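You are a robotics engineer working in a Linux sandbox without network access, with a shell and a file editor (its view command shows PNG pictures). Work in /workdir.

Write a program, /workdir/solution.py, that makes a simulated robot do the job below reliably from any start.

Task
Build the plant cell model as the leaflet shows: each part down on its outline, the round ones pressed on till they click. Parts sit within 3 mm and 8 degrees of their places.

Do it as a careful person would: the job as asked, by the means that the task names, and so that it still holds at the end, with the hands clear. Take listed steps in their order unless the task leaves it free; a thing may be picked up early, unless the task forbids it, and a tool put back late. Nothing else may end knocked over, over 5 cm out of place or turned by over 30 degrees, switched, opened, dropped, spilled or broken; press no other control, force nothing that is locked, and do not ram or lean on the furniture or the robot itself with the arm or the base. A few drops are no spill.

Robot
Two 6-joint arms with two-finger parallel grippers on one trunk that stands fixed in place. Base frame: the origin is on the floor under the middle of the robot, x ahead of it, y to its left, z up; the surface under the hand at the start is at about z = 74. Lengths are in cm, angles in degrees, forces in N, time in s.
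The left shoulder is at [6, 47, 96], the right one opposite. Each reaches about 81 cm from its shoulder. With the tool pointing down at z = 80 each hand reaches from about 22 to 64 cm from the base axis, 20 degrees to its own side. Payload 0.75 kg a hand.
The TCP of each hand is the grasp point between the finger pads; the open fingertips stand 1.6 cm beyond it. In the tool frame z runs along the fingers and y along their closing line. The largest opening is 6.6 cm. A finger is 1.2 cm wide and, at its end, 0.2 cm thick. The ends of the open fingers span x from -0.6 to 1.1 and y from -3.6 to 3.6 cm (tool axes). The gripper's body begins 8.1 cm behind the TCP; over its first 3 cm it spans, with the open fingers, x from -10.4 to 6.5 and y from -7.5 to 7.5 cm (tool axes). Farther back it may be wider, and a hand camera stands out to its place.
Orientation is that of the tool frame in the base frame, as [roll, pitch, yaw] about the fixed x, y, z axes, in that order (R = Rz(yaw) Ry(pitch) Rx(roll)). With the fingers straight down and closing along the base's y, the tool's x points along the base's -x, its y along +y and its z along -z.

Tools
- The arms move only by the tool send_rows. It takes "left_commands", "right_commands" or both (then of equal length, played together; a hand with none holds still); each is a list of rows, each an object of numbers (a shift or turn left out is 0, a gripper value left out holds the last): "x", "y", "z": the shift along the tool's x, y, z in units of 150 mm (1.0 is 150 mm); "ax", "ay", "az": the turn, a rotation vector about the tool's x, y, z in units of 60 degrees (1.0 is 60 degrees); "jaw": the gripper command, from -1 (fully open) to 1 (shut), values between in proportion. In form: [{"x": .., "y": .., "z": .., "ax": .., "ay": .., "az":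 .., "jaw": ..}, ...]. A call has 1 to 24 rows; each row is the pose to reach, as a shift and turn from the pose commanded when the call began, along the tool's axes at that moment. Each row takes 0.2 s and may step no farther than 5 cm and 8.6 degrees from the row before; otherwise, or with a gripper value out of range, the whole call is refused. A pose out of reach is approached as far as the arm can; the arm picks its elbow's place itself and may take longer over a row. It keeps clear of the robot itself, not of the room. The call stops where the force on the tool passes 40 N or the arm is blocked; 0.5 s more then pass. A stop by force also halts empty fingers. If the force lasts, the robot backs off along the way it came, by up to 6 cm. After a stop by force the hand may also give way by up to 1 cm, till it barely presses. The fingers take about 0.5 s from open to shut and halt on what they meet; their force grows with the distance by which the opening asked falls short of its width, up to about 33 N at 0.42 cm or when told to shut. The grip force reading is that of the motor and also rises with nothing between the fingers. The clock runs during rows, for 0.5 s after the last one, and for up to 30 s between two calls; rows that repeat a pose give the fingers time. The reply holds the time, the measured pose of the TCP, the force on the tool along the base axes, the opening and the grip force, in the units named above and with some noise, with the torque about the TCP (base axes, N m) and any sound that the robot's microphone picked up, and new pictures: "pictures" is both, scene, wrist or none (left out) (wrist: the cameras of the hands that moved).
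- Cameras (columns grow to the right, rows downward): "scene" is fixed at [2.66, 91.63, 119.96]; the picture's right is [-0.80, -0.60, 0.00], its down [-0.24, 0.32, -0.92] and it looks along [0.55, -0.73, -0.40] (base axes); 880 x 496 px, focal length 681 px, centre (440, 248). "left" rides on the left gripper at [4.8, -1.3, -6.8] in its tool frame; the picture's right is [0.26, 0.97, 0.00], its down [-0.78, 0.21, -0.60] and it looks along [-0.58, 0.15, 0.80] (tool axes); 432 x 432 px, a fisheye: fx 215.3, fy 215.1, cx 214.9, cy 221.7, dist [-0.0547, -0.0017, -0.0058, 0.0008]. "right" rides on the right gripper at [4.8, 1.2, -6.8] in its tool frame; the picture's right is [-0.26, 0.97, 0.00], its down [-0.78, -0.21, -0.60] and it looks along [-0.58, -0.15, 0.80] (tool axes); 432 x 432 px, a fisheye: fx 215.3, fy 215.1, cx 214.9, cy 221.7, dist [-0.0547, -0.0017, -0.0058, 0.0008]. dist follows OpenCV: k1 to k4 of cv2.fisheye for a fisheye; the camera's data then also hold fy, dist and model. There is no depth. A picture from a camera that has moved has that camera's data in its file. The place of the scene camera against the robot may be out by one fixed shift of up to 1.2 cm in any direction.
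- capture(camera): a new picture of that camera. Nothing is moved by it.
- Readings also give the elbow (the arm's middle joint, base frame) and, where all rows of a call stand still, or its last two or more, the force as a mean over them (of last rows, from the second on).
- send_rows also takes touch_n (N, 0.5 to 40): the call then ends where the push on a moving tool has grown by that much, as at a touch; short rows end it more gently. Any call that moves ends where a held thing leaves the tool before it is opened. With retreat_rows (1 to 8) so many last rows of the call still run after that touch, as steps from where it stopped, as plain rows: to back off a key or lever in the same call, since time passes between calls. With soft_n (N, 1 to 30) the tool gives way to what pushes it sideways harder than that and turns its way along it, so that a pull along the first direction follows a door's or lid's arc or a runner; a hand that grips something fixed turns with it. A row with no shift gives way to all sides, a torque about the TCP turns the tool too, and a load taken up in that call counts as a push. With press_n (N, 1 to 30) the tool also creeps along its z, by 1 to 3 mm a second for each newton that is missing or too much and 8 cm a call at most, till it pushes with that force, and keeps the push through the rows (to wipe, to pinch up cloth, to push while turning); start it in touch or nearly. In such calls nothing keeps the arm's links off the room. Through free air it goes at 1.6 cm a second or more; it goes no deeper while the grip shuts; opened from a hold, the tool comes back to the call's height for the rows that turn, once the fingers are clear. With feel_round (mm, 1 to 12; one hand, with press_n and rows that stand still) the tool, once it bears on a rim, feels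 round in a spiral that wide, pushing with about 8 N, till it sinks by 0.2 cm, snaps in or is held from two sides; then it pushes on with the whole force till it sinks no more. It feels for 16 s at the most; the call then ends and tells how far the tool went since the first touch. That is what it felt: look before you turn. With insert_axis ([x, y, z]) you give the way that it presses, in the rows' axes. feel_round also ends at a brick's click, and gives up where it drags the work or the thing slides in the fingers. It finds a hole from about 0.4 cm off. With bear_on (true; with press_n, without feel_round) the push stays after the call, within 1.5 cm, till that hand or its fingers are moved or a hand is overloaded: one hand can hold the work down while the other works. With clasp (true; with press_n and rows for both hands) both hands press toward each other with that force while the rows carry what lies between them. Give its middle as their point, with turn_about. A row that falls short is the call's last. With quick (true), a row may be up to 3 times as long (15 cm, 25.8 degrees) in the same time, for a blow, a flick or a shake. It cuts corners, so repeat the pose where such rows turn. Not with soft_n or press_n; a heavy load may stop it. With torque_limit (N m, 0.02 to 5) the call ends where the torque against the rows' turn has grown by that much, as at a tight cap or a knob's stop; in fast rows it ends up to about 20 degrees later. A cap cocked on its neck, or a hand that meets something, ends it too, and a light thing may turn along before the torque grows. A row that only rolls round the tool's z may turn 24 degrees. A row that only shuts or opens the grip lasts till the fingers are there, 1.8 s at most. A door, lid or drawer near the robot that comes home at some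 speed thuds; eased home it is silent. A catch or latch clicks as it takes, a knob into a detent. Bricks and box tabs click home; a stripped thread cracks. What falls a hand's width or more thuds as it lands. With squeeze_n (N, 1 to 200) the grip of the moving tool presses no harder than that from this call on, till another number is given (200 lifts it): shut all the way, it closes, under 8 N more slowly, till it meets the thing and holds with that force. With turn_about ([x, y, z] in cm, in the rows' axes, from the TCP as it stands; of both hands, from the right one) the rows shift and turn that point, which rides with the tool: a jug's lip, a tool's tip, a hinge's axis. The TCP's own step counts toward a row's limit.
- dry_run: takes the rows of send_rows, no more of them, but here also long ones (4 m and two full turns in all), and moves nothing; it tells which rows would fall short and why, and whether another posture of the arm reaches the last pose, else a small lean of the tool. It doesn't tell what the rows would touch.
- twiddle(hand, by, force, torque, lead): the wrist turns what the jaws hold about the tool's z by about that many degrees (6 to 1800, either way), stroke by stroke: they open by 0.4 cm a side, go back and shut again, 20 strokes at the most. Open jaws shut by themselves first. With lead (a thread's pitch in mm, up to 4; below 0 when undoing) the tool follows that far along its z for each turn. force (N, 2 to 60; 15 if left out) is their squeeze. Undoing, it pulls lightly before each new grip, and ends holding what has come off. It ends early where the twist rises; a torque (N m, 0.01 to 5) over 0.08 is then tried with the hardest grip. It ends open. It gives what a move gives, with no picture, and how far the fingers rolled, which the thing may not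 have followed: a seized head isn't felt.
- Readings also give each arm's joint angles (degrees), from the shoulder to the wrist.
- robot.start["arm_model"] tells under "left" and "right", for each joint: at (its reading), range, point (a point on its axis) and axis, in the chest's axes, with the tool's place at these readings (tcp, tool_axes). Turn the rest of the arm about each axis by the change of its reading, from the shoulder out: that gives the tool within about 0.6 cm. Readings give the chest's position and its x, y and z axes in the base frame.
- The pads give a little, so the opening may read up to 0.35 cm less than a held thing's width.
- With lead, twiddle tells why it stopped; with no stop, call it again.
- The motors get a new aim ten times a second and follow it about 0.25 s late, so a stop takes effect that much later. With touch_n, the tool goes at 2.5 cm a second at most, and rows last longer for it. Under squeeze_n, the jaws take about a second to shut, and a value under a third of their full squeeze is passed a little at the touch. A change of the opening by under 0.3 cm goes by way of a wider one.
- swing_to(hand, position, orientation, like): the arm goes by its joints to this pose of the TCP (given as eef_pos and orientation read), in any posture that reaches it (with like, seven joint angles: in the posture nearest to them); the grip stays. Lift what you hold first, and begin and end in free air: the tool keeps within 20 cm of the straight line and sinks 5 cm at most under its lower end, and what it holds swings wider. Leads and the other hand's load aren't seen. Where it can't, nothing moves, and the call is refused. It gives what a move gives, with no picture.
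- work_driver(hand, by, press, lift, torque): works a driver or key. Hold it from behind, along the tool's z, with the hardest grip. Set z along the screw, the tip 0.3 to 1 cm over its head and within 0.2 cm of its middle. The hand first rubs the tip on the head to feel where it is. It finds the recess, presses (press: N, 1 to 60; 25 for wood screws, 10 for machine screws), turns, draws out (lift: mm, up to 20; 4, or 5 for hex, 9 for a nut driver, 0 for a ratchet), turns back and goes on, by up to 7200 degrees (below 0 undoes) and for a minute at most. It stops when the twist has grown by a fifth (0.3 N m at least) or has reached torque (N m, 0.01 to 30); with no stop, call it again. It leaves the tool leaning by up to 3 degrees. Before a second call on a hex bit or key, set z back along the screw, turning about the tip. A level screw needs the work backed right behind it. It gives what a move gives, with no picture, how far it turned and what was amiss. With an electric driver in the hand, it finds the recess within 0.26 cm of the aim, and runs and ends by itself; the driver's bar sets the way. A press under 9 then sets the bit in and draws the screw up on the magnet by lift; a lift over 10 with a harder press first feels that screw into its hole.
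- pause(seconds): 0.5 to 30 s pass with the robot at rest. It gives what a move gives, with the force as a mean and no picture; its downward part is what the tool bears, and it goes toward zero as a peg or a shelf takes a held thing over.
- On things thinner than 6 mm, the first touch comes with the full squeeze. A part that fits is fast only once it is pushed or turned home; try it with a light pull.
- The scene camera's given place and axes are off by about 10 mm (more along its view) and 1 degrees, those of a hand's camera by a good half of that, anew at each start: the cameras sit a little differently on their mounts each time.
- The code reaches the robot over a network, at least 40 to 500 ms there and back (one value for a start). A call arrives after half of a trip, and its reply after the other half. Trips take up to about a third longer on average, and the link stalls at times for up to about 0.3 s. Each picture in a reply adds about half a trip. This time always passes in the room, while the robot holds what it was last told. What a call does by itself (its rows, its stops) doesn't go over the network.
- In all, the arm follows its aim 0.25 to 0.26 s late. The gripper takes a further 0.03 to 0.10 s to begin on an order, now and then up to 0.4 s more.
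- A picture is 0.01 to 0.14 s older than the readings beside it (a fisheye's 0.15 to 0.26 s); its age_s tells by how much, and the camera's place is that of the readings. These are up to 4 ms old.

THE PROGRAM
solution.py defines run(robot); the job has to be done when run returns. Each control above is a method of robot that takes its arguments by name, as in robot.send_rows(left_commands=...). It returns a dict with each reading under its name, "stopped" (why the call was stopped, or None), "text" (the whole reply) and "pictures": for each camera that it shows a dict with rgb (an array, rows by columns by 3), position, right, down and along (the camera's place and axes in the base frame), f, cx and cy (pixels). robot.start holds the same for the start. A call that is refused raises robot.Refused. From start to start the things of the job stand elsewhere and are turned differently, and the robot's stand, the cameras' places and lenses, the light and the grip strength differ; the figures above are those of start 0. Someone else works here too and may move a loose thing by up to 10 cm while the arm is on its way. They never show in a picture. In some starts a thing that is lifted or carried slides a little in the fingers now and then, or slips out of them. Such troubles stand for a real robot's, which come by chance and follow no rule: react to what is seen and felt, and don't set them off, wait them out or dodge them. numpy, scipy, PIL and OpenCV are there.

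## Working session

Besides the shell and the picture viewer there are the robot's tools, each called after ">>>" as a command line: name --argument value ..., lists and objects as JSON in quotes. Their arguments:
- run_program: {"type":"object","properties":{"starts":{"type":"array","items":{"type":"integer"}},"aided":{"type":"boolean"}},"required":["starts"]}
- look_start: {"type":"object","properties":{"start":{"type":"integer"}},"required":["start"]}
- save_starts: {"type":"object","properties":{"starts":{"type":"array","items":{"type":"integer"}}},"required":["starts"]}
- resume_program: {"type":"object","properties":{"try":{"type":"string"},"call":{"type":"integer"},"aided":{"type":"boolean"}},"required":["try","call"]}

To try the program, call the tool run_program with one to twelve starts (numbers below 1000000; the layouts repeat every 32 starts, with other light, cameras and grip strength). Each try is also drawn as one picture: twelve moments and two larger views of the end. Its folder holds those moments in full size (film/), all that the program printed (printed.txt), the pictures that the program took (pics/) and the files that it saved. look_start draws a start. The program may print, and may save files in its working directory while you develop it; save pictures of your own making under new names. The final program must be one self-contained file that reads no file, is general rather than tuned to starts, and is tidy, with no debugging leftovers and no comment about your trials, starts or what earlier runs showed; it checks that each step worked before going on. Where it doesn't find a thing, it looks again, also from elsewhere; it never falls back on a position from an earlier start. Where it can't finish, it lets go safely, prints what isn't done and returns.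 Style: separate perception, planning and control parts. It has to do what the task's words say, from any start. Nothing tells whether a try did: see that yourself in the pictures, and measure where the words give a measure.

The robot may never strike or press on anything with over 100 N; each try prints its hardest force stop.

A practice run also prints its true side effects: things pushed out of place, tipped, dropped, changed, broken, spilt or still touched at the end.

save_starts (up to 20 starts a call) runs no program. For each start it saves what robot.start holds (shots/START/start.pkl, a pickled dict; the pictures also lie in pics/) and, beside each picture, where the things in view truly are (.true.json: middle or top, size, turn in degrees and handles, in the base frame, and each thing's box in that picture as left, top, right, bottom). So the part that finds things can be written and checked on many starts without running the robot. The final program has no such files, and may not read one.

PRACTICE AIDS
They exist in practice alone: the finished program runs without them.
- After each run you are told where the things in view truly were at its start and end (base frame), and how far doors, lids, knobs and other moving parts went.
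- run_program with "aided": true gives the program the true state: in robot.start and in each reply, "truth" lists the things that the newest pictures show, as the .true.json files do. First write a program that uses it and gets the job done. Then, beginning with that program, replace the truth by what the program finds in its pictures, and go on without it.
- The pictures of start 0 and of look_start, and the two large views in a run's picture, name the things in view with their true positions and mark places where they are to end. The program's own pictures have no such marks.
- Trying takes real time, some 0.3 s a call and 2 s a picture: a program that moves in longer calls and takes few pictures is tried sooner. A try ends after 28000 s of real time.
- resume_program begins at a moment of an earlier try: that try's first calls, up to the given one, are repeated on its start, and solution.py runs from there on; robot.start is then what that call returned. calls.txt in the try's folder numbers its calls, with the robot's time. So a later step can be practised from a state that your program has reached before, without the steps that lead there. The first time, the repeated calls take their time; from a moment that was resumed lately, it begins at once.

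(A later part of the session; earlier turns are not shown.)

```bash
cd /workdir; cat src/85_handling.py src/90_main.py
```

```text
# ======================================================================
# Control: handling the parts
# ======================================================================

class Slipped(Setback):
    """A part has left the hand."""


@dataclass
class Load:
    """A part in a hand: its pose in the tool, the opening that holds it, and where it was taken."""
    arm: Arm
    kind: Kind
    held: np.ndarray
    width: float
    origin: np.ndarray

    @property
    def pose(self):
        return self.arm.tool @ self.held

    @property
    def foot(self):
        return self.held[:3, 3]

    @property
    def points(self):
        return carry(self.held, SHAPES[self.kind].cloud[::4])

    @property
    def lost(self):
        return self.arm.gap < min(self.width, self.kind.width) - 0.7

    def tool_for(self, pose):
        return pose @ inverse(self.held)

    def miss(self, pose):
        """The twist from a pose to where the part is."""
        return twist_of(inverse(pose) @ self.pose)


class Handling:
    """Taking, carrying and setting down one part; each step checks itself and raises Setback if it fails."""

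    ABOVE = 4.0

    def __init__(self, hands):
        self.hands, self.bench = hands, hands.bench

    def take(self, pick):
        arm, part, kind = pick.arm, pick.part, pick.part.kind
        planned = part.pose
        part.failed_headings.append(heading_of(planned @ pick.grip))
        self.hands.go(arm, raised(planned @ pick.grip, self.ABOVE), pick.gap)
        part.sureness = min(part.sureness, 0.55)
        self.bench.update(self.hands.look(arm), [kind])
        if part not in self.bench.parts or apart(part.pose, planned) > 1.5 or abs(yaw_of(inverse(planned) @ part.pose)) > 12:
            part.failed_headings.pop()
            raise Setback(f"the {kind.name} isn't where it was")
        if apart(part.pose @ pick.grip, arm.tool) > 0.4:
            arm.move(raised(part.pose @ pick.grip, self.ABOVE - 1), free=True)
        try:
            self._surround(pick)
            return self._close_on(pick)
        except Setback:
            arm.grip(pick.gap)
            arm.move(raised(arm.tool, self.ABOVE))
            raise

    def _surround(self, pick):
        """Brings the open fingers down round the part, correcting by sight."""
        arm, part = pick.arm, pick.part
        ground, limits = self.bench.ground(part.middle), (0.14, 0.25, 0.13) if part.kind.round else (0.25, 0.25, 0.2)
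        arrived = arm.move(part.pose @ pick.grip, step=1.0)
        for leniency in (1, 1.3, 1.7):
            pose, support = refit_standing(self.hands.look(arm), part.kind, part.pose, ground, 0.7, (-6, 0, 6))
            if support < 0.5 or not arrived:
                break
            part.move_to(pose)
            wanted = part.pose @ pick.grip
            if (abs(twist_of(inverse(wanted) @ arm.tool)[:3]) < leniency * np.array(limits)).all():
                return
            arrived = arm.settle(wanted, GRIP_POINT, 0.08, tries=2)
        raise Setback(f"the fingers didn't get round the {part.kind.name}")

    def _close_on(self, pick):
        """Shuts the fingers gently, and firmly only once the part is seen to sit well between them."""
        arm, part, kind = pick.arm, pick.part, pick.part.kind
        arm.grip(0, squeeze=8)
        planned, skew = inverse(pick.grip), wrap(heading_of(pick.grip), 90)
        width = kind.length if abs(planned[1, 0]) > 0.7 and not kind.round else kind.width
        before = inverse(arm.tool) @ part.pose
        guess = arm.tool @ shifted(before, (0, -before[1, 3], 0))
        pose, support = refit_standing(self.hands.look(arm), kind, guess, self.bench.ground(part.middle), 0.5,
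                                       np.arange(min(skew, 0) - 8, max(skew, 0) + 9, 4))
        held = inverse(arm.tool) @ pose
        along, across, depth = abs(held - planned)[:3, 3]
        if support > 0.5:
            part.move_to(pose)
            if along < (0.35 if kind.round else 0.8) and across < 0.2 and depth < 0.45 and abs(arm.gap - width) < 0.3:
                arm.grip(0)
                if -0.4 < arm.gap - width < 0.15:
                    self.bench.parts.remove(part)
                    return Load(arm, kind, held, arm.gap, pose)
        raise Setback(f"the grip on the {kind.name} didn't hold")

    def check(self, load):
        """Raises Slipped if the part is no longer between the fingers."""
        if "left the tool" in (load.arm.stopped or ""):
            load.arm.grip(0)
        if load.lost:
            self.bench.parts.append(Part(load.kind, levelled(load.pose, self.bench.ground(load.pose[:3, 3])), 0.5))
            load.arm.grip(load.width + 1.5)
            raise Slipped(f"the {load.kind.name} slipped out")

    def carry(self, load, pose):
        try:
            self.hands.go(load.arm, load.tool_for(pose), load=load.points)
        finally:
            self.check(load)

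    def release(self, load):
        arm = load.arm
        arm.grip(min(arm.gap + 1.1, WIDEST_GAP))
        arm.move(raised(arm.tool, self.ABOVE))

    def set_down(self, load, pose):
        self.carry(load, raised(pose, 1.8))
        held, load.held = load.held, refit_held(self.hands.look(load.arm), load.kind, load.held)[0]
        if np.linalg.norm(turn_of(inverse(held) @ load.held)) > 8:
            raise Setback(f"the {load.kind.name} has swung in the fingers")
        load.arm.move(load.tool_for(raised(pose, -0.2)), step=0.5)
        self.check(load)
        if load.miss(pose)[2] > 0.9:
            raise Setback(f"there is something under the {load.kind.name}")
        self.let_go(load)

    def let_go(self, load):
        self.bench.parts.append(Part(load.kind, levelled(load.pose, self.bench.ground(load.pose[:3, 3]))))
        self.release(load)

    def pull_base(self, pull):
        arm, start = pull.arm, self.bench.base
        self.hands.go(arm, raised(start @ pull.grip, self.ABOVE), PullPlanner.GAP)
        base = self.hands.find_base(arm)
        if apart(base, start) > 1.5:
            raise Setback("the cell base isn't where it was")
        arm.move(raised(base @ pull.grip, 2), free=True)
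        arm.move(base @ pull.grip, step=0.7)
        arm.grip(0)
        if arm.gap > RIM_WIDTH - 0.5:
            grip = inverse(self.bench.base) @ arm.tool
            arm.move(shifted(arm.tool, (-pull.distance, 0, 0)), step=1.0)
            self.bench.base = levelled(arm.tool @ inverse(grip), FLOOR_Z)
            arm.move(arm.tool)
        arm.grip(PullPlanner.GAP)
        arm.move(raised(arm.tool, self.ABOVE + 3))
        if self.hands.find_base(arm)[0, 3] > start[0, 3] - pull.distance + 3:
            raise Setback("the cell base didn't come along")


class Fitting:
    """Puts a held part on its slot: over it by sight, down by feel, and home till it clicks if it is round."""

    HIGH = 3.2
    HOVER = 1.2
    TRIES = 5

    def __init__(self, handling, load, slot, pose):
        self.handling, self.hands, self.bench = handling, handling.hands, handling.bench
        self.load, self.arm, self.slot = load, load.arm, slot
        self.goal, self.place = pose, inverse(self.bench.base) @ pose

    def run(self):
        self.handling.carry(self.load, raised(self.goal, self.HIGH))
        self._sight()
        for attempt in range(self.TRIES):
            self._line_up()
            if self._snap_on(attempt) if self.slot.kind.round else self._lay_on(attempt):
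                self.handling.release(self.load)
                return self._verify()
            self._back_off()
        raise Setback(f"the {self.slot.kind.name} wouldn't go down")

    def _sight(self):
        """Looks at the held part and at the base; either may have moved so far that a new plan is needed."""
        load, wanted = self.load, self.load.tool_for(self.goal)
        self.handling.check(load)
        view = self.hands.look(self.arm)
        load.held = refit_held(view, load.kind, load.held)[0]
        view.cover(carry(load.pose, SHAPES[load.kind].cloud))
        base = self.hands.see_base(view)
        if base is None:
            self.hands.find_base(self.arm, load)
            raise Setback("the cell base wasn't in sight")
        self.goal = base @ self.place
        change = twist_of(inverse(wanted) @ load.tool_for(self.goal))
        if np.linalg.norm(change[:3]) > 2 or np.linalg.norm(change[3:]) > 8:
            raise Setback("the cell base or the held part has moved")

    def _line_up(self):
        load = self.load
        for _ in range(3):
            if not self.arm.settle(load.tool_for(raised(self.goal, self.HOVER)), load.foot, 0.06):
                self.handling.check(load)
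                break
            self._sight()
            if apart(load.pose, self.goal) < 0.08 and abs(load.miss(self.goal)[5]) < 1:
                break
        if apart(load.pose, self.goal) > 0.3 or self.arm.stopped:
            raise Setback(f"the {load.kind.name} can't be brought over its place")

    def _lower(self, height):
        """Lowers the part toward a height above its seat; gives the height that it gets to."""
        self.arm.nudge(self.load.tool_for(raised(self.goal, height)), self.load.foot, free=False)
        self.handling.check(self.load)
        return self.load.miss(self.goal)[2]

    @property
    def _clicked(self):
        return (self.arm.last_sound or "").endswith("snap")

    def _snap_on(self, attempt):
        self.arm.last_sound = None
        if self._lower(0.1) < 0.45 and not self._clicked:
            self._lower(-0.4)
        if not self._clicked:
            self.arm.feel_in(10 + 3 * attempt)
        return self._clicked

    def _lay_on(self, attempt):
        if self._lower(0.2) < 0.5:
            self._lower(-0.25)
        elif attempt >= 2:
            self.arm.feel_in(5)
        else:
            return False
        self._sight()
        miss = self.load.miss(self.goal)
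        return np.linalg.norm(miss[:2]) < 0.25 and miss[2] < 0.35 and np.linalg.norm(miss[3:5]) < 7

    def _back_off(self):
        arm = self.arm
        if not arm.aim_known:
            arm.move(raised(arm.tool, self.HIGH))
            arm.swing(arm.tool)
        else:
            arm.move(raised(arm.tool, max(self.HOVER - self.load.miss(self.goal)[2], 0.5)), step=0.5)
        self._sight()

    def _verify(self):
        """Books the part as placed if it has clicked and stayed so, or is seen on its outline."""
        slot = self.slot
        self.bench.placed.append(slot)
        if slot.kind.round and self._clicked:
            return
        view = self.hands.look(self.arm)
        base = self.hands.see_base(view)
        if slot.kind.round or seat_support(view, slot.kind, self.goal if base is None else base @ self.place) < 0.6:
            self.bench.placed.remove(slot)
            self.bench.parts.append(Part(slot.kind, self.goal))
# ======================================================================
# The job
# ======================================================================

class Builder:
    """Goes through the leaflet's steps, trying each one anew after a setback."""

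    TRIES = 8

    def __init__(self, robot):
        self.hands = Hands(robot)
        self.arms, self.bench = self.hands.arms, self.hands.bench
        self.survey, self.handling = Survey(self.hands), Handling(self.hands)
        self.weighed_base = None

    def _persist(self, step, *arguments):
        for _ in range(self.TRIES):
            try:
                return step(*arguments)
            except Setback as setback:
                last = setback
        raise last

    def _move_part(self, part, slot, pull=None):
        """Takes a part once, and puts it on its slot or at least nearer to that."""
        route = Route(self.arms, self.bench, slot, part, pull)
        pick = route.pick(part, self.hands.active)
        if pick.cost == np.inf:
            part.sureness = 0.3
            raise Setback(f"the {part.kind.name} is out of reach")
        load = self.handling.take(pick)
        for attempt in range(5):
            put = route.put(load.arm, load.held, onto_slot=attempt < 3)
            try:
                if put.cost == np.inf:
                    return self.handling.set_down(load, load.origin)
                if put.on_slot:
                    return Fitting(self.handling, load, slot, put.pose).run()
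                return self.handling.set_down(load, put.pose)
            except Slipped:
                raise
            except Setback:
                route = Route(self.arms, self.bench, slot, pull=pull)
        self.handling.let_go(load)

    def _bring_base_in_reach(self):
        """Draws the base nearer if that pays; weighed anew whenever the base turns out to have moved."""
        if self.weighed_base is not None and apart(self.weighed_base, self.bench.base) < 3:
            return
        pull = PullPlanner(self.arms, self.bench).best()
        for part in pull.blockers:
            slots = [slot for slot in self.bench.open_slots if slot.kind == part.kind]
            self._move_part(part, min(slots, key=lambda slot: apart(self.bench.base @ slot.pose, part.pose)), pull)
        if pull.distance:
            self.handling.pull_base(pull)
        self.weighed_base = self.bench.base

    def _fill(self, slot):
        for _ in range(4):
            self._persist(self._bring_base_in_reach)
            if not self.bench.loose(slot.kind):
                self.survey.look_for(slot.kind)
            if not self.bench.loose(slot.kind):
                raise Setback(f"no {slot.kind.name} was found")
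            self._move_part(choose_part(self.arms, self.bench, slot), slot)
            if slot in self.bench.placed:
                return
        raise Setback(f"the {slot.kind.name} didn't get to its place")

    def build(self):
        self.hands.wake()
        self.survey.run()
        for slot in SLOTS:
            self._persist(self._fill, slot)
        self.hands.park()


def run(robot):
    try:
        Builder(robot).build()
    except Setback as setback:
        print("Not done:", setback)
```

```bash
cd /workdir; cat src/00_head.py src/10_kit.py src/20_geom.py src/70_arm.py src/80_skills.py
```

```text
"""Builds the plant cell model. Lengths are in cm, angles in degrees, forces in N."""
import itertools
from dataclasses import dataclass, field, replace
from functools import cached_property

import cv2
import numpy as np
from scipy.ndimage import gaussian_filter1d, uniform_filter1d
from scipy.optimize import least_squares, linear_sum_assignment
from scipy.spatial.transform import Rotation


# ======================================================================
# The kit, as the leaflet shows it
# ======================================================================

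@dataclass(frozen=True)
class Kind:
    """A kind of part. Its tint (redness and blueness against wood) runs from deep to pale with the glare on it;
    bloom is how much wider it looks in pictures than it is."""
    name: str
    length: float
    width: float
    height: float
    dome: float
    ink: tuple
    deep: tuple
    pale: tuple
    brightness: tuple = (-1.6, 1.0)
    plate: tuple = ()
    bloom: float = 0.997

    @property
    def round(self):
        return self.length == self.width

    @property
    def tint(self):
        return np.r_[np.add(self.deep, self.pale) / 2, 0.12 * sum(self.brightness) * (self.dome > 0)]

    @property
    def grip_height(self):
        """How far above the part's foot the fingertips should stay."""
        return 0.45 if self.dome else 0.8 if self.plate else 0.65

    @property
    def power(self):
        return 2.0 if self.round else 2.55


STARCH = Kind("starch grain", 2.2, 2.2, 2.04, 1.05, (225, 222, 195), (-0.1, 0.15), (-0.17, 0.28), (-0.4, 1.0), bloom=1.012)
VESICLE = Kind("vesicle", 1.6, 1.6, 1.84, 0.73, (175, 55, 40), (0.82, 0.12), (0.64, -0.06), bloom=0.99)
YELLOW = Kind("yellow reticulum", 4.4, 1.9, 1.73, 0, (220, 185, 55), (0.06, -1.1), (-0.02, -0.28))
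TEAL = Kind("teal reticulum", 5.7, 2.2, 1.79, 0, (45, 120, 110), (-0.85, 0.26), (-0.52, 0.27))
GOLGI = Kind("golgi body", 4.7, 2.7, 1.8, 0, (210, 115, 130), (0.33, 0.43), (0.13, 0.44))
MITO = Kind("mitochondrion", 3.3, 1.7, 1.72, 0, (215, 125, 45), (0.42, -0.62), (0.07, 0.04))
CHLORO = Kind("chloroplast", 4.0, 2.1, 1.72, 0, (70, 135, 50), (-0.8, -0.45), (-0.48, 0.04))
NUCLEUS = Kind("nucleus", 5.0, 5.0, 2.2, 0, (110, 65, 125), (0.12, 0.75), (-0.04, 0.57), plate=(0.47, 0.3))
NUCLEOLUS = Kind("nucleolus", 1.8, 1.8, 1.76, 0.82, (30, 25, 35), (0.02, 0.16), (-0.05, 0.37), (-2.5, -0.6), bloom=0.975)
VACUOLE = Kind("vacuole", 9.6, 5.2, 2.57, 0, (85, 140, 180), (-0.62, 0.56), (-0.42, 0.45), plate=(0.46, 0.15))
KINDS = (STARCH, VESICLE, YELLOW, TEAL, GOLGI, MITO, CHLORO, NUCLEUS, NUCLEOLUS, VACUOLE)


@dataclass(frozen=True)
class Slot:
    """A part's place in the frame of the cell base's floor."""
    step: int
    kind: Kind
    x: float
    y: float
    yaw: float = 0.0
    z: float = 0.0

    @property
    def pose(self):
        return level_frame(self.x, self.y, self.z, self.yaw)


SLOTS = (
    Slot(2, STARCH, -3.6, 3.6), Slot(2, VESICLE, -3.4, -4.2), Slot(2, VESICLE, 11.0, -5.5),
    Slot(3, YELLOW, -6.6, -7.7), Slot(3, TEAL, -8.8, -3.6, -8),
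    Slot(4, GOLGI, 0.8, -6.6, 10),
    Slot(5, MITO, -10.0, 7.2, 30), Slot(5, MITO, 1.8, 6.4, 20), Slot(5, MITO, 7.2, -6.8, -12),
    Slot(6, CHLORO, -4.2, 7.5, 8), Slot(6, CHLORO, 7.8, 6.6, -15), Slot(6, CHLORO, 11.3, 0.0, 90),
    Slot(7, NUCLEUS, -8.6, 1.8),
    Slot(8, NUCLEOLUS, -8.6, 1.8, z=NUCLEUS.height),
    Slot(9, VACUOLE, 3.2, 0.0),
)

BASE_HALF = (15.0, 11.0)
BASE_CORNER = 3.05
RIM_WIDTH = 0.91
RIM_HEIGHT = 0.59
PEG_HEIGHT = 0.7
FLOOR_HEIGHT = 2.0
FLOOR_COLOUR = np.array([212.0, 210.0, 145.0])
TABLE_Z = 74.0
FLOOR_Z = TABLE_Z + FLOOR_HEIGHT
WIDEST_GAP = 6.6
GRIP_POINT = np.array([0.3, 0.0, 1.0])


# ======================================================================
# Geometry
# ======================================================================

def turn(vector):
    """Rotation matrix of a rotation vector in degrees."""
    return cv2.Rodrigues(np.radians(np.asarray(vector, float)))[0]


def turn_of(matrix):
    """Rotation vector, in degrees, of a rotation matrix."""
    return Rotation.from_matrix(matrix[:3, :3]).as_rotvec(degrees=True)


def frame(place=(0, 0, 0), axes=np.eye(3)):
    """A pose as a 4 x 4 matrix, or a stack of them."""
    pose = np.zeros(np.broadcast_shapes(np.shape(place)[:-1], np.shape(axes)[:-2]) + (4, 4))
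    pose[..., :3, :3], pose[..., :3, 3], pose[..., 3, 3] = axes, place, 1
    return pose


def level_axes(yaw):
    c, s = np.cos(np.radians(yaw)), np.sin(np.radians(yaw))
    return np.stack([c, -s, 0 * c, s, c, 0 * c, 0 * c, 0 * c, 1 + 0 * c], -1).reshape(np.shape(yaw) + (3, 3))


def level_frame(x, y, z, yaw):
    return frame((x, y, z), level_axes(yaw))


def levelled(pose, z):
    return level_frame(*pose[:2, 3], z, yaw_of(pose))


def twist(step):
    """Pose of six numbers: a shift and a rotation vector."""
    return frame(step[:3], turn(step[3:]))


def twist_of(pose):
    return np.r_[pose[:3, 3], turn_of(pose)]


def inverse(pose):
    axes = np.swapaxes(pose[..., :3, :3], -1, -2)
    return frame(-(axes @ pose[..., :3, 3:])[..., 0], axes)


def carry(pose, points):
    return np.asarray(points, float) @ pose[:3, :3].T + pose[:3, 3]


def shifted(pose, shift):
    return frame(pose[..., :3, 3] + shift, pose[..., :3, :3])


def raised(pose, height):
    return shifted(pose, (0, 0, height))


def apart(first, second):
    """The distance between two poses, seen from above."""
    return np.linalg.norm(first[..., :2, 3] - second[..., :2, 3], axis=-1)


def unit(vectors):
    return vectors / (np.linalg.norm(vectors, axis=-1, keepdims=True) + 1e-12)


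def wrap(angle, period=360.0):
    return (angle + period / 2) % period - period / 2


def bearing(vector):
    return np.degrees(np.arctan2(vector[1], vector[0]))


def yaw_of(pose):
    return bearing(pose[:2, 0])


def lean_of(pose):
    return np.degrees(np.arccos(np.clip(pose[..., 2, 2], -1, 1)))


def heading_vector(heading):
    return level_axes(heading)[..., 0]


def tool_axes(heading, tilt=0.0):
    """Fingers down, camera looking toward heading; a tilt points the fingers that way too."""
    c, s = np.cos(np.radians(tilt)), np.sin(np.radians(tilt))
    tilted = np.stack([-c, 0 * c, s, 0 * c, 1 + 0 * c, 0 * c, -s, 0 * c, -c], -1)
    return level_axes(heading) @ tilted.reshape(np.shape(tilt) + (3, 3))


def heading_of(tool):
    return np.degrees(np.arctan2(-tool[..., 0, 1], tool[..., 1, 1]))


def tilt_of(tool):
    return 180 - lean_of(tool)


def oval(half_length, half_width, power, count):
    """Evenly spaced points and unit tangents of a superellipse, counter-clockwise."""
    angle = np.linspace(0, 2 * np.pi, 720, endpoint=False)
    c, s = np.cos(angle), np.sin(angle)
    radius = (abs(c) ** power + abs(s) ** power) ** (-1 / power)
    points = np.c_[half_length * radius * c, half_width * radius * s, 0 * c]
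    along = np.r_[0, np.cumsum(np.linalg.norm(np.diff(points, axis=0), axis=1))]
    index = np.searchsorted(along, np.linspace(0, along[-1], count, endpoint=False))
    return points[index], unit(points[(index + 1) % 720] - points[index - 1])


def octagon(half_length, half_width, corner):
    a, b, c = half_length, half_width, corner
    return np.array([[a, b - c], [a - c, b], [c - a, b], [-a, b - c],
                     [-a, c - b], [c - a, -b], [a - c, -b], [a, c - b]])


def lattice(reach, step, axes):
    """Shifts on a grid spanned by the given axes."""
    steps = np.arange(-round(reach / step), round(reach / step) + 1) * step
    return np.stack(np.meshgrid(*[steps] * len(axes)), -1).reshape(-1, len(axes)) @ np.asarray(axes, float)


def base_corners(base):
    return carry(base, np.c_[octagon(*BASE_HALF, BASE_CORNER), np.zeros(8)])


def off_base(base, points):
    """How far outside the cell base's edge each point is, seen from above; below 0 within it."""
    x, y = np.moveaxis(abs(carry(inverse(base), points)[..., :2]) - BASE_HALF, -1, 0)
    return np.maximum(np.maximum(x, y), (x + y + BASE_CORNER) / np.sqrt(2))


# ======================================================================
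# Control: one arm
# ======================================================================

@dataclass
class Shot:
    """A hand camera's picture with the readings that go with it."""
    arm: object
    rgb: np.ndarray
    joints: np.ndarray
    gap: float

    def view(self, base):
        model = self.arm.model
        return View(self.rgb, self.arm.lens, model.camera(self.joints), Fingers(model.mount, self.gap), base)


class Arm:
    """Moves one hand between true poses, allowing for the sag and friction of its joints."""

    SAG = np.array([0.0, 1.49, 0.34, 0.35, 0.15, 0.0])
    FRICTION = np.array([0.15, 0.35, 0.24, 0.18, 0.28, 0.18])
    LOADED_FRICTION = np.array([0.0, 0.9, 0.24, 0.0, 0.0, 0.0])
    ROWS_PER_CALL = 24

    def __init__(self, robot, side):
        start, picture = robot.start, robot.start["pictures"][side]
        self.robot, self.side, self.outward = robot, side, 1 if side == "left" else -1
        self.kinematics = Kinematics(start["arm_model"][side], np.array(start["chest position"]))
        self.lens = Lens(picture)
        self.last_sound, self.trim = None, np.zeros(6)
        self._note(start)
        left, _, right = np.linalg.svd(np.array([picture["right"], picture["down"], picture["along"]]).T)
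        self.model = ArmModel(self.kinematics, inverse(self.read_pose) @ frame(picture["position"], left @ right))
        self.aim, self.aim_known = self.read_pose, False

    def _note(self, reply):
        axes = Rotation.from_euler("xyz", reply[self.side + "_orientation"], degrees=True).as_matrix()
        self.read_pose = frame(reply[self.side + "_eef_pos"], axes)
        self.joints = self.kinematics.inverse(self.read_pose)
        angles = np.delete(reply[self.side + "_joint angles"], 2)
        if angles[2] < 35 or angles[4] < 8:
            self.joints = angles
        self.gap = reply[self.side + "_finger_gap"]
        self.stopped = reply.get("stopped") or next((key for key in reply if "out of reach" in key), None)
        self.last_sound = reply.get("heard") or self.last_sound

    @property
    def tool(self):
        return self.model.tool(self.joints)

    def heading_to(self, point):
        return bearing(point[:2] - self.kinematics.shoulder[:2])

    def shoot(self):
        return Shot(self, self.robot.capture(camera=self.side)["pictures"][self.side]["rgb"], self.joints, self.gap)

    def _sag(self, joints):
        leverage = self.kinematics.leverage(joints)
        return self.SAG * leverage + self.trim, self.FRICTION + self.LOADED_FRICTION * abs(leverage)

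    def _play(self, commands, gap=None, **options):
        """Sends commanded joint angles as rows; False if the robot stopped on the way."""
        poses = []
        for pose in map(self.kinematics.forward, commands):
            last = poses[-1] if poses else self.aim
            step = twist_of(inverse(last) @ pose)
            count = int(max(np.linalg.norm(step[:3]) / 4.8, np.linalg.norm(step[3:]) / 8.4)) + 1
            poses += [last @ twist(step * k / count) for k in range(1, count + 1)]
        for first in range(0, len(poses), self.ROWS_PER_CALL):
            batch = poses[first:first + self.ROWS_PER_CALL]
            if not self._send([twist_of(inverse(self.aim) @ pose) for pose in batch], gap, **options):
                return False
            self.aim = batch[-1]
        return True

    def _send(self, steps, gap=None, **options):
        rows = [dict(zip(("x", "y", "z", "ax", "ay", "az"), (step / (15, 15, 15, 60, 60, 60)).tolist())) for step in steps]
        if gap is not None:
            rows = [dict(row, jaw=float(np.clip(1 - 2 * gap / WIDEST_GAP, -1, 1))) for row in rows]
        self._note(self.robot.send_rows(**{self.side + "_commands": rows}, **options))
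        if self.stopped:
            self._lose_aim()
        return not self.stopped

    def _lose_aim(self):
        """After a stop or a press, the commanded pose is known only roughly."""
        self.aim, self.aim_known = self.kinematics.forward(self.joints - self._sag(self.joints)[0]), False

    def follow(self, path, gap=None, free=False):
        """Goes through joint angles, each joint led by its friction, and eases the lead off at the end.

        In free air, what is left over trims the next commands.
        """
        commands, last, lead = [], self.joints, 0
        for joints in path:
            sag, friction = self._sag(joints)
            lead = lead if joints is last else friction * np.clip((joints - last) / 0.04, -1, 1)
            commands.append(joints - sag + lead)
            last = joints
        arrived = self._play(commands + commands[-1:] * 2 + [last - sag], gap)
        if arrived and free:
            self.trim = np.clip(self.trim + 0.4 * np.clip(self.joints - last, -0.5, 0.5), -0.8, 0.8)
        return arrived

    def line(self, start, end, step):
        shift, swing = end[:3, 3] - start[:3, 3], turn_of(end[:3, :3] @ start[:3, :3].T)
        count = int(max(np.linalg.norm(shift) / step, np.linalg.norm(swing) / 7.5)) + 1
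        return [self.model.joints(frame(start[:3, 3] + shift * k / count, turn(swing * k / count) @ start[:3, :3]))
                for k in range(1, count + 1)]

    def move(self, pose, step=1.5, free=False):
        return self.follow(self.line(self.tool, pose, step), free=free)

    def nudge(self, pose, point, free=True):
        """Brings a point of the tool to where a pose nearby has it, by the joints that move most finely."""
        tool, jacobian = self.tool, self.kinematics.jacobian(self.joints)
        shift, swing = carry(pose, point) - carry(tool, point), turn_of(pose[:3, :3] @ tool[:3, :3].T)
        rates = np.vstack([jacobian[:3] + np.radians(np.cross(jacobian[3:].T, tool[:3, :3] @ point)).T, jacobian[5]])
        for used in ([3, 4, 5], [1, 3, 4, 5], [0, 1, 4, 5]):
            change = np.zeros(6)
            change[used] = np.linalg.lstsq(rates[:, used] * [[5], [5], [1], [1]],
                                           np.r_[5 * shift[:2], shift[2], swing[2]], rcond=None)[0]
            if abs(rates[2] @ change - shift[2]) < 0.1 and np.linalg.norm(jacobian[3:] @ change - swing) < 1.5:
                shares = np.linspace(0, 1, int(np.linalg.norm(shift) / 0.3) + 2)[1:]
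                return self.follow([self.joints + share * change for share in shares], free=free)
        return self.move(pose, 0.4, free)

    def settle(self, pose, point, tolerance, tries=5):
        """Brings a point of the tool into place, within a tolerance as seen from above."""
        for _ in range(tries):
            miss = carry(pose, point) - carry(self.tool, point)
            if np.linalg.norm(miss * (1, 1, 0.4)) < tolerance:
                break
            if not (self.nudge(pose, point) if np.linalg.norm(miss) < 0.6 else self.move(pose, 0.8, free=True)):
                return False
        return True

    def arc(self, start, end):
        """Tool poses from one to another by way of the joints, with the height on a straight ramp."""
        first, last = self.model.joints(start), self.model.joints(end)
        count = int(max(np.linalg.norm(end[:3, 3] - start[:3, 3]) / 3.5, abs(last - first).max() / 7.0)) + 1
        shares = np.linspace(0, 1, count + 1)
        poses = np.array([self.model.tool(first + share * (last - first)) for share in shares])
        poses[:, 2, 3] = start[2, 3] + shares * (end[2, 3] - start[2, 3])
        return poses

    def travel(self, goal, height, gap=None):
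        """Rises to a clear height, goes over and comes straight down to the goal."""
        up, over = (raised(end, max(height - end[2, 3], 0)) for end in (self.tool, goal))
        if not self.aim_known:
            self.move(raised(up, 1))
            self.swing(self.tool)
        path = self.line(self.tool, up, 1.8)
        path += path[-1:] + [self.model.joints(pose) for pose in self.arc(up, over)[1:]]
        if over[2, 3] > goal[2, 3] + 0.2:
            path += path[-1:] + self.line(over, goal, 1.8)
        self.trim = self.trim / 2
        if self.follow(path, gap, free=True):
            return True
        if "out of reach" in self.stopped and self.tool[2, 3] > height - 1.5:
            self.move(raised(self.tool, 5))
            return self.swing(raised(over, 5)) and self.follow(self.line(self.tool, goal, 1.8), gap)
        return False

    def swing(self, pose):
        """Goes by the joints through free air; afterwards the commanded pose is known again."""
        joints = self.model.joints(pose)
        command = joints - self.SAG * self.kinematics.leverage(joints)
        aim = self.kinematics.forward(command)
        try:
            self._note(self.robot.swing_to(
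                hand=self.side, position=aim[:3, 3].tolist(), like=np.insert(command, 2, 0).tolist(),
                orientation=Rotation.from_matrix(aim[:3, :3]).as_euler("xyz", degrees=True).tolist()))
        except self.robot.Refused as refusal:
            self.stopped = str(refusal)
            return False
        self.aim, self.aim_known, self.trim = aim, True, np.zeros(6)
        if self.stopped:
            self._lose_aim()
        return self.aim_known

    def feel_in(self, force):
        """Presses straight down, and feels round for the way in if the load doesn't sink at once."""
        down = self.read_pose[:3, :3].T @ (0, 0, -1)
        self._send([np.zeros(6)], press_n=force, feel_round=5, insert_axis=down.tolist())
        self._lose_aim()

    def grip(self, gap, squeeze=200):
        return self._send([np.zeros(6)], gap, squeeze_n=squeeze)


# ======================================================================
# Control: looking round
# ======================================================================

class Setback(Exception):
    """A step didn't work; what is known of the table has been brought up to date."""


class Hands:
    """Both arms at the table: one works while the other waits aside."""

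    def __init__(self, robot):
        self.arms = [Arm(robot, "right"), Arm(robot, "left")]
        self.bench = Bench(level_frame(48, 0, FLOOR_Z, 0))
        self.tracker = BaseTracker()
        self.active = None

    @staticmethod
    def _parking(arm):
        return frame((30, 42 * arm.outward, 97), tool_axes(0))

    def wake(self):
        for arm in self.arms:
            arm.swing(raised(arm.tool, 2))
        self.active = self.arms[1]

    def park(self):
        if self.active:
            self.go(self.active, self._parking(self.active), WIDEST_GAP)
            self.active = None

    def try_go(self, arm, goal, gap=None, load=np.zeros((0, 3))):
        """Takes a hand to a pose, over all that is known to be in the way; False if it was stopped."""
        if arm is not self.active:
            self.park()
            self.active = arm
        height = 85.0
        if self.bench.terrain:
            height = max(min(arm.tool[2, 3], goal[2, 3]), 80.0)
            path = arm.arc(*(raised(end, max(height - end[2, 3], 0)) for end in (arm.tool, goal)))
            path[:, 2, 3] = height
            height += np.clip(1.3 - Obstacles(self.bench).headroom(path, gap or arm.gap, load), 0, 12)
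        return arm.travel(goal, height, gap)

    def go(self, arm, goal, gap=None, load=np.zeros((0, 3))):
        if not self.try_go(arm, goal, gap, load):
            raise Setback(f"the {arm.side} hand was stopped on its way")

    def look(self, arm):
        return arm.shoot().view(self.bench.base)

    def see_base(self, view, anew=False):
        """The base's pose as a view shows it, or None."""
        fit = (self.tracker.discover if anew else self.tracker.locate)(view, self.bench.placed)
        if fit is None:
            return None
        view.base = self.bench.base = levelled(view.pose @ fit.pose, FLOOR_Z)
        return view.pose @ fit.pose

    def find_base(self, arm, load=None):
        """The base's pose, seen from where the hand is or else from higher up."""
        for lookout in (None, (44, 14, 94), (44, 0, 94), (50, 28, 94)):
            if lookout:
                place = np.multiply(lookout, (1, arm.outward, 1))
                self.try_go(arm, frame(place, tool_axes(arm.heading_to(place), 10)))
            view = self.look(arm)
            if load:
                view.cover(carry(load.pose, SHAPES[load.kind].cloud))
            base = self.see_base(view)
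            if base is not None:
                return base
        raise Setback("the cell base wasn't found")

    def look_at(self, point, height=88.0, swivel=0.0, arm=None):
        """A view of a point on the table, from as near above it as an arm comes."""
        arm = arm or self.arms[int(point[1] > 0)]
        heading = arm.heading_to(point)
        for back in range(0, 40, 2):
            tool = frame((*(point - back * heading_vector(heading))[:2], height), tool_axes(heading + swivel, min(back, 20)))
            if strain(arm, tool) < 4:
                break
        self.go(arm, tool)
        return self.look(arm)


class Survey:
    """Finds the cell base, calibrates both arms on it, and maps the table."""

    STATIONS = ((38, 10, -15), (54, 22, 10), (62, 44, 10), (38, 46, -15))
    CALIBRATION_VIEWS = ((-70, 0, 84), (0, 0, 90), (0, 30, 85), (100, 0, 84), (150, -20, 86),
                         (45, 30, 84), (-45, 30, 84), (0, 15, 83), (125, -25, 85))

    def __init__(self, hands):
        self.hands, self.bench = hands, hands.bench
        self.calibration = Calibration([arm.model for arm in hands.arms])

    def _tour(self, arm, height=95.0, heading=0.0):
        for x, y, tilt in self.STATIONS:
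            if self.hands.try_go(arm, frame((x, y * arm.outward, height), tool_axes(heading * arm.outward, tilt))):
                yield arm.shoot()

    def _find_base(self, shots):
        return any(self.hands.see_base(shot.view(self.bench.base), anew=True) is not None for shot in shots)

    def _calibrate(self, arm):
        """Sights the base in several postures of the arm."""
        sighted = 0
        for swivel, tilt, height in self.CALIBRATION_VIEWS:
            heading = arm.heading_to(self.bench.base[:3, 3])
            tool = frame((*self.bench.base[:2, 3], height), tool_axes(heading + swivel * arm.outward, tilt))
            tool = shifted(tool, -4 * heading_vector(heading))
            while np.linalg.norm(arm.kinematics.wrist(tool)) > 57:
                tool = shifted(tool, -heading_vector(heading))
            if sighted == 5 or not self.hands.try_go(arm, tool):
                continue
            shot = arm.shoot()
            fit = self.hands.tracker.locate(shot.view(self.bench.base), [])
            if fit and fit.hits > 220:
                if apart(arm.model.camera(shot.joints) @ fit.pose, self.bench.base) > (6, 3, 1.5, 1.5, 1.5)[sighted]:
                    self.calibration.note_base_moved()
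                self.calibration.add_sight(arm.model, shot.joints, fit.pose)
                self.calibration.solve()
                self.bench.base = levelled(arm.model.camera(shot.joints) @ fit.pose, FLOOR_Z)
                sighted += 1

    def run(self):
        right, left = self.hands.arms
        shots = list(self._tour(right)) + list(self._tour(left))
        others = (shot for heading in (-35, 35) for arm in (left, right) for shot in self._tour(arm, 90, heading))
        if not self._find_base(itertools.chain(shots, others)):
            raise Setback("the cell base wasn't found")
        for arm in (left, right):
            self._calibrate(arm)
        views = [shot.view(self.bench.base) for shot in shots]
        for view in views:
            self.bench.update(view)
        self.bench.terrain = Terrain(views, self.bench.base, self.bench.loose_parts)

    def look_for(self, kind):
        """Looks the table over until a loose part of that kind is seen."""
        for height, heading in ((92, -25), (88, 25)):
            for arm in sorted(self.hands.arms, key=lambda arm: arm is not self.hands.active):
                for shot in self._tour(arm, height, heading):
                    self.bench.update(shot.view(self.bench.base))
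                    if any(part.sureness > 0.5 for part in self.bench.loose(kind)):
                        return
```

```bash
cd /workdir; cat dev/trace.py; cat dev/l1.py; cat dev/rec.py
```

```text
# ---- development only ----
import pickle, time, traceback
np.set_printoptions(precision=2,suppress=True,linewidth=220)
class Rec:
    def __init__(s,robot): s._r=robot; s.start=robot.start; s.Refused=robot.Refused; s.f=open('log.txt','w',buffering=1); s.truth=robot.start.get('truth'); s.t0=time.time(); s.clock=0; s.n=0; s.calls=[]; s.views=[]; s.last={}
    def __getattr__(s,n):
        f=getattr(s._r,n)
        def g(**k):
            r=f(**k); s.n+=1; s.clock=r.get('clock',s.clock)
            if n!='capture': s.last=r
            s.calls.append((n,k,{a:b for a,b in r.items() if a not in('pictures','truth') and (a!='text' or 'press_n' in k)}))
            if n=='capture': s.truth=r.get('truth')
            o=[v for a,v in r.items() if 'out of reach' in a]
            if r.get('stopped') or r.get('heard') or o: s.p('   !',n,(r.get('stopped') or '').split(': ',1)[-1][:50],r.get('heard') or '',*o)
            return r
        return g
    def p(s,*a): print(f'{s.n:4d} {s.clock:4.0f}',*a,file=s.f)
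R=None; BLD=None
def _wrap(owner,name,before=None,after=None):
    f=owner[name] if isinstance(owner,dict) else getattr(owner,name)
    def g(*a,**k):
        if before: before(*a,**k)
        try: r=f(*a,**k)
        except Setback as e:
            if not hasattr(e,'told'): e.told=1; R.p('SETBACK',name,e)
            raise
        if after: after(r,*a,**k)
        return r
    if isinstance(owner,dict): owner[name]=g
    else: setattr(owner,name,g)
def _pose(T): return f"({T[0,3]:.1f},{T[1,3]:.1f},{T[2,3]:.2f} y{yaw_of(T):.0f} l{lean_of(T):.0f})"
def _tool(T): return f"h{bearing(-T[:2,0]):.0f} t{tilt_of(T):.0f}"
def _true(kind,T):
    ts=[t for t in R.truth or [] if kind.name in t['name']]
    if not ts: return ''
    t=min(ts,key=lambda t:np.linalg.norm(np.array(t['centre'])-T[:3,3])); B=[b for b in R.truth if 'base' in b['name']]
    s=f"TRUE {t['centre'][:2]} z{t['foot_top_z'][0]} y{t['yaw']:.0f} l{t['tilt']}"
    if B:
        c=carry(inverse(level_frame(*B[0]['centre'][:2],76,B[0]['yaw'])),t['centre']); sl=min([x for x in SLOTS if x.kind==kind],key=lambda x:np.hypot(x.x-c[0],x.y-c[1]))
        if np.hypot(sl.x-c[0],sl.y-c[1])<3: s+=f" slot{c[:2]-(sl.x,sl.y)} {wrap(t['yaw']-B[0]['yaw']-sl.yaw,180):.0f}"
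    return s
def _shot(r,arm):
    import inspect
    R.views.append(dict(n=R.n,h=arm.side,rgb=r.rgb,joints=r.joints,gap=r.gap,values=arm.model.values.copy(),given=arm.model.given_mount,base=BLD.bench.base.copy(),placed=[SLOTS.index(x) for x in BLD.bench.placed],truth=R.truth,by=[f.function for f in inspect.stack(0)[1:9] if f.function not in('g','look')][:3],notes=[]))
def _note(*a): R.views[-1]['notes'].append(a)
_wrap(Arm,'shoot',after=_shot)
def _survey(r,s):
    R.p('base',_pose(s.bench.base),'sights',len(s.calibration.sights),'worst',np.sort(abs(s.calibration._misses(np.concatenate([m.values for m in s.calibration.models]))))[-3:])
    for k in KINDS: R.p('  ',k.name[:6],*[f"{_pose(p.pose)}{p.sureness:.2f}" for p in s.bench.parts if p.kind==k])
_wrap(Survey,'run',after=_survey)
_wrap(Survey,'look_for',before=lambda s,k:R.p('LOOK FOR',k.name))
_wrap(PullPlanner,'best',after=lambda r,s:R.p('pull',round(r.distance,1),r.arm and r.arm.side,[p.kind.name for p in r.blockers]))
_wrap(Handling,'pull_base',after=lambda r,s,p:R.p('pulled',_pose(s.bench.base)))
_wrap(Handling,'take',before=lambda s,p:R.p('TAKE',p.part.kind.name,p.arm.side,_pose(p.part.pose),_tool(p.part.pose@p.grip),f"skew {wrap(bearing(-p.grip[:2,0]),180)*(not p.part.kind.round):.0f} gap {p.gap:.1f} cost {p.cost:.1f}"),after=lambda r,s,p:R.p('  held',r.held[:3,3],'gap',r.arm.gap))
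def _rs(r,v,kind,guess,*a): _note('standing',kind.name,guess,r[0],r[1]); R.p('    stand',R.views[-1]['by'][0][:9],twist_of(inverse(guess)@r[0])[[0,1,2,5]],f'{r[1]:.2f}',_pose(r[0]),_true(kind,r[0]))
_wrap(globals(),'refit_standing',after=_rs)
def _rh(r,v,kind,held): _note('held',kind.name,held,r[0],r[1]); R.p('    inhand',twist_of(inverse(held)@r[0]),f'{r[1]:.2f}')
_wrap(globals(),'refit_held',after=_rh)
def _loc(r,s,v,*a):
    if r is None: R.p('    NO BASE')
    else: _note('base',r.pose,r.hits,r.support); R.fit=r
_wrap(BaseTracker,'locate',after=_loc)
_wrap(Fitting,'_sight',after=lambda r,s:R.p('    sight',s.load.miss(s.goal),R.fit.hits,f'{R.fit.support:.2f}'))
_wrap(Fitting,'run',before=lambda s:R.p('FIT',SLOTS.index(s.slot),_tool(s.load.tool_for(s.goal))),after=lambda r,s:R.p('  OK' if s.slot in s.bench.placed else '  NOT OK',SLOTS.index(s.slot),_true(s.slot.kind,s.goal)))
_wrap(Fitting,'_lower',after=lambda r,s,h:R.p('    lower',h,s.load.miss(s.goal)[:3],R.last[s.arm.side+'_wrist_force']))
_wrap(Arm,'feel_in',after=lambda r,s,f:R.p('    feel',f,[v for k,v in R.last.items() if 'went since' in k]))
_wrap(Arm,'settle',after=lambda r,s,p,pt,*a,**k:R.p('    settle',carry(s.tool,pt)-carry(p,pt)))
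_wrap(Handling,'set_down',before=lambda s,l,p:R.p('SET',_pose(p),_tool(l.tool_for(p))))
_wrap(globals(),'seat_support',after=lambda r,*a:R.p('    seat',round(r,2)))
_wrap(Handling,'check')
for _n in('_fill','_move_part','_bring_base_in_reach'): _wrap(Builder,_n)
_wrap(Builder,'build',before=lambda s:globals().__setitem__('BLD',s))
_run=run
def run(robot):
    global R
    R=Rec(robot)
    try: _run(R)
    except BaseException: R.p(traceback.format_exc()); print('CRASH')
    finally:
        R.p('END placed',len(BLD.bench.placed),'real',round(time.time()-R.t0),'cpu',round(time.process_time()),'pics',len(R.views))
        st={k:v for k,v in robot.start.items()}
        pickle.dump(dict(start=st,views=R.views,calls=R.calls),open('rec.pkl','wb'))
import sys,re
for run in sys.argv[1:]:
    L=open(f'/workdir/runs/{run}/log.txt').read().split('\n'); print('==',run)
    num=lambda l:' '.join(re.search(r'\[(.*?)\]',l).group(1).split()[:3])
    out=[]
    for i,l in enumerate(L):
        w=l[10:].split()
        if not w: continue
        if w[0]=='FIT': fit=' '.join(w[1:]); out.append(f'\n{l[:4]} {fit}:')
        elif w[0]=='sight': sight=num(l)
        elif w[0]=='down': out.append(f'| {sight} > {num(l)}')
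        elif w[0]=='push': out.append('P'+num(l).split()[2])
        elif w[0]=='FEEL': out.append('F'+num(l).split()[2])
        elif w[0]=='WIGGLE': out.append('W'+num(l).split()[2])
        elif w[0]=='press': out.append('p'+w[1])
        elif w[0]=='OK': out.append('OK')
        elif w[0]=='SETBACK': out.append('SB:'+' '.join(w[-3:]))
        elif w[0]=='!': out.append(w[-1] if w[-1] in('snap','pop') else '!' if 'limit' in l else '!LEFT' if 'left the' in l else '')
    print(*out)
from show import *
def getrec(run):
    D=pickle.load(open(f'/workdir/runs/{run}/rec.pkl','rb')); st=D['start']
    D['kin']={h:Kinematics(st['arm_model'][h],np.array(st['chest position'])) for h in ('left','right')}
    D['lens']={h:getlens(st['pictures'][h]) for h in ('left','right')}
    D['byn']={e['n']:e for e in D['views']}
    return D
def rmodel(D,e):
    m=ArmModel(D['kin'][e['h']],e['given']); m.values=e['values']; return m
def rview(D,e):
    m=rmodel(D,e); return View(e['rgb'],D['lens'][e['h']],m.camera(e['joints']),Fingers(m.mount,e['gap']),e['base'])
def rpic(D,e,s=2,box=(60,60,372,372),g=.8,notes=True):
    v=rview(D,e); o=np.array(box[:2])
    im=big((e['rgb'][box[1]:box[3],box[0]:box[2]]/255.)**g*255,s)
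    for n in e['notes'] if notes else ():
        if n[0] in('standing','held'):
            k=K[n[1]]; pose=inverse(v.pose)@n[3] if n[0]=='standing' else inverse(v.fingers.mount)@n[3]
            dots(im,v.lens.pixels(carry(pose,SHAPES[k].edges(pose)[0]))-o,s,(0,255,255),.7)
        if n[0]=='base':
            dots(im,v.lens.pixels(carry(n[1],TR.outline[::2]))-o,s,(255,0,255),.5)
    cv2.putText(im,f"{e['n']} {e['by'][0]}",(2,12),0,.45,(0,0,255),1); return im
TR=BaseTracker()
if __name__=='__main__':
    D=getrec(sys.argv[1]); ns=[int(a) for a in sys.argv[4:]]; cols=int(sys.argv[2]); s=float(sys.argv[3])
    box=tuple(map(int,os.environ.get('BOX','60,60,372,372').split(',')))
    es=[min(D['views'],key=lambda e:abs(e['n']-n)) for n in ns]
    save('r',grid([rpic(D,e,s,box,notes=not os.environ.get('RAW')) for e in es],cols))
```

>>> run_program --starts '[2,6]' --aided true

```text
start 2: the program ran to its end; ended at 1013 s after 518 calls; force stops 0; side effects: none; picture: runs/012_start2/film.png
truly, at the start (base frame, cm): cell base middle [47.6, 2.6, 75.3], turned -176.0 degrees; blue vacuole middle [55.4, -31.5, 75.9], turned -9.0 degrees; green chloroplast middle [38.9, -40.1, 74.9], turned -137.0 degrees; green chloroplast middle [35.2, 21.7, 74.9], turned 142.0 degrees; green chloroplast middle [35.1, -13.9, 74.9], turned 156.0 degrees; orange mitochondrion middle [56.6, 43.9, 74.9], turned 6.0 degrees; orange mitochondrion middle [47.8, -42.7, 74.9], turned -64.0 degrees; orange mitochondrion middle [68.4, 37.4, 74.9], turned -102.0 degrees; pink golgi body middle [47.6, -13.2, 74.9], turned 17.0 degrees; teal reticulum middle [52.4, 36.4, 75.5], turned 57.0 degrees; yellow reticulum middle [37.1, 40.0, 74.9], turned -130.0 degrees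; purple nucleus middle [55.3, 26.4, 76.0], turned -105.0 degrees; red vesicle middle [54.4, 18.5, 74.9], turned 18.0 degrees; red vesicle middle [33.9, -20.0, 74.9], turned -175.0 degrees; white starch grain middle [37.0, -34.4, 75.0], turned 109.0 degrees; black nucleolus middle [43.7, 35.0, 75.4], turned -88.0 degrees
truly, at the end (base frame, cm): cell base middle [39.6, 2.0, 75.3], turned -177.0 degrees; blue vacuole middle [36.4, 2.0, 77.3], turned -177.0 degrees; green chloroplast middle [32.1, -4.9, 76.9], turned -12.0 degrees; green chloroplast middle [28.3, 1.4, 76.9], turned 93.0 degrees; green chloroplast middle [44.1, -5.3, 76.9], turned 10.0 degrees; orange mitochondrion middle [32.0, 8.4, 76.9], turned -9.0 degrees; orange mitochondrion middle [38.1, -4.5, 76.9], turned -157.0 degrees; orange mitochondrion middle [49.9, -4.7, 76.9], turned -147.0 degrees; pink golgi body middle [38.4, 8.6, 76.9], turned 13.0 degrees; teal reticulum middle [48.2, 6.1, 76.9], turned -5.0 degrees; yellow reticulum middle [45.8, 10.0, 76.9], turned -177.0 degrees; purple nucleus middle [48.2, 0.7, 77.5], turned -128.0 degrees; red vesicle middle [42.7, 6.4, 76.9], turned 3.0 degrees; red vesicle middle [28.3, 7.0, 76.9], turned 173.0 degrees; white starch grain middle [43.3, -1.4, 77.0], turned -162.0 degrees; black nucleolus middle [48.2, 0.7, 79.1], turned -26.0 degrees

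start 6: the program ran to its end; ended at 1020 s after 558 calls; force stops 0; side effects: none; picture: runs/012_start6/film.png
truly, at the start (base frame, cm): cell base middle [51.8, -18.3, 75.3], turned 87.0 degrees; blue vacuole middle [57.0, -51.5, 75.9], turned -5.0 degrees; green chloroplast middle [35.6, -33.4, 74.9], turned -153.0 degrees; green chloroplast middle [28.1, 12.3, 74.9], turned 47.0 degrees; green chloroplast middle [59.5, -42.0, 75.5], turned 5.0 degrees; orange mitochondrion middle [37.4, 26.7, 74.9], turned 57.0 degrees; orange mitochondrion middle [36.6, -23.4, 74.9], turned -77.0 degrees; orange mitochondrion middle [32.6, -8.2, 74.9], turned -56.0 degrees; pink golgi body middle [24.6, -37.4, 74.9], turned 88.0 degrees; teal reticulum middle [62.1, 15.2, 75.5], turned -80.0 degrees; yellow reticulum middle [34.7, 4.7, 74.9], turned -160.0 degrees; purple nucleus middle [68.7, 10.6, 75.4], turned -161.0 degrees; red vesicle middle [46.1, 31.4, 74.9], turned -112.0 degrees; red vesicle middle [51.5, -61.7, 74.9], turned -4.0 degrees; white starch grain middle [44.3, -47.8, 75.6], turned 106.0 degrees; black nucleolus middle [56.4, 8.4, 75.4], turned -30.0 degrees
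truly, at the end (base frame, cm): cell base middle [37.0, -18.4, 75.3], turned 87.0 degrees; blue vacuole middle [37.4, -15.2, 77.3], turned 87.0 degrees; green chloroplast middle [37.8, -7.1, 76.9], turned 177.0 degrees; green chloroplast middle [30.9, -10.2, 76.9], turned 71.0 degrees; green chloroplast middle [29.3, -22.1, 76.9], turned 95.0 degrees; orange mitochondrion middle [30.8, -16.2, 76.9], turned -73.0 degrees; orange mitochondrion middle [29.3, -27.9, 76.9], turned -64.0 degrees; orange mitochondrion middle [44.3, -11.6, 76.9], turned -105.0 degrees; pink golgi body middle [43.7, -17.9, 76.9], turned 96.0 degrees; teal reticulum middle [40.1, -27.4, 76.9], turned -101.0 degrees; yellow reticulum middle [44.3, -25.4, 76.9], turned -93.0 degrees; purple nucleus middle [34.7, -26.8, 77.5], turned 95.0 degrees; red vesicle middle [43.2, -7.7, 76.9], turned -111.0 degrees; red vesicle middle [41.0, -22.0, 76.9], turned -129.0 degrees; white starch grain middle [33.2, -21.7, 77.0], turned -107.0 degrees; black nucleolus middle [34.7, -26.8, 79.1], turned 161.0 degrees
```

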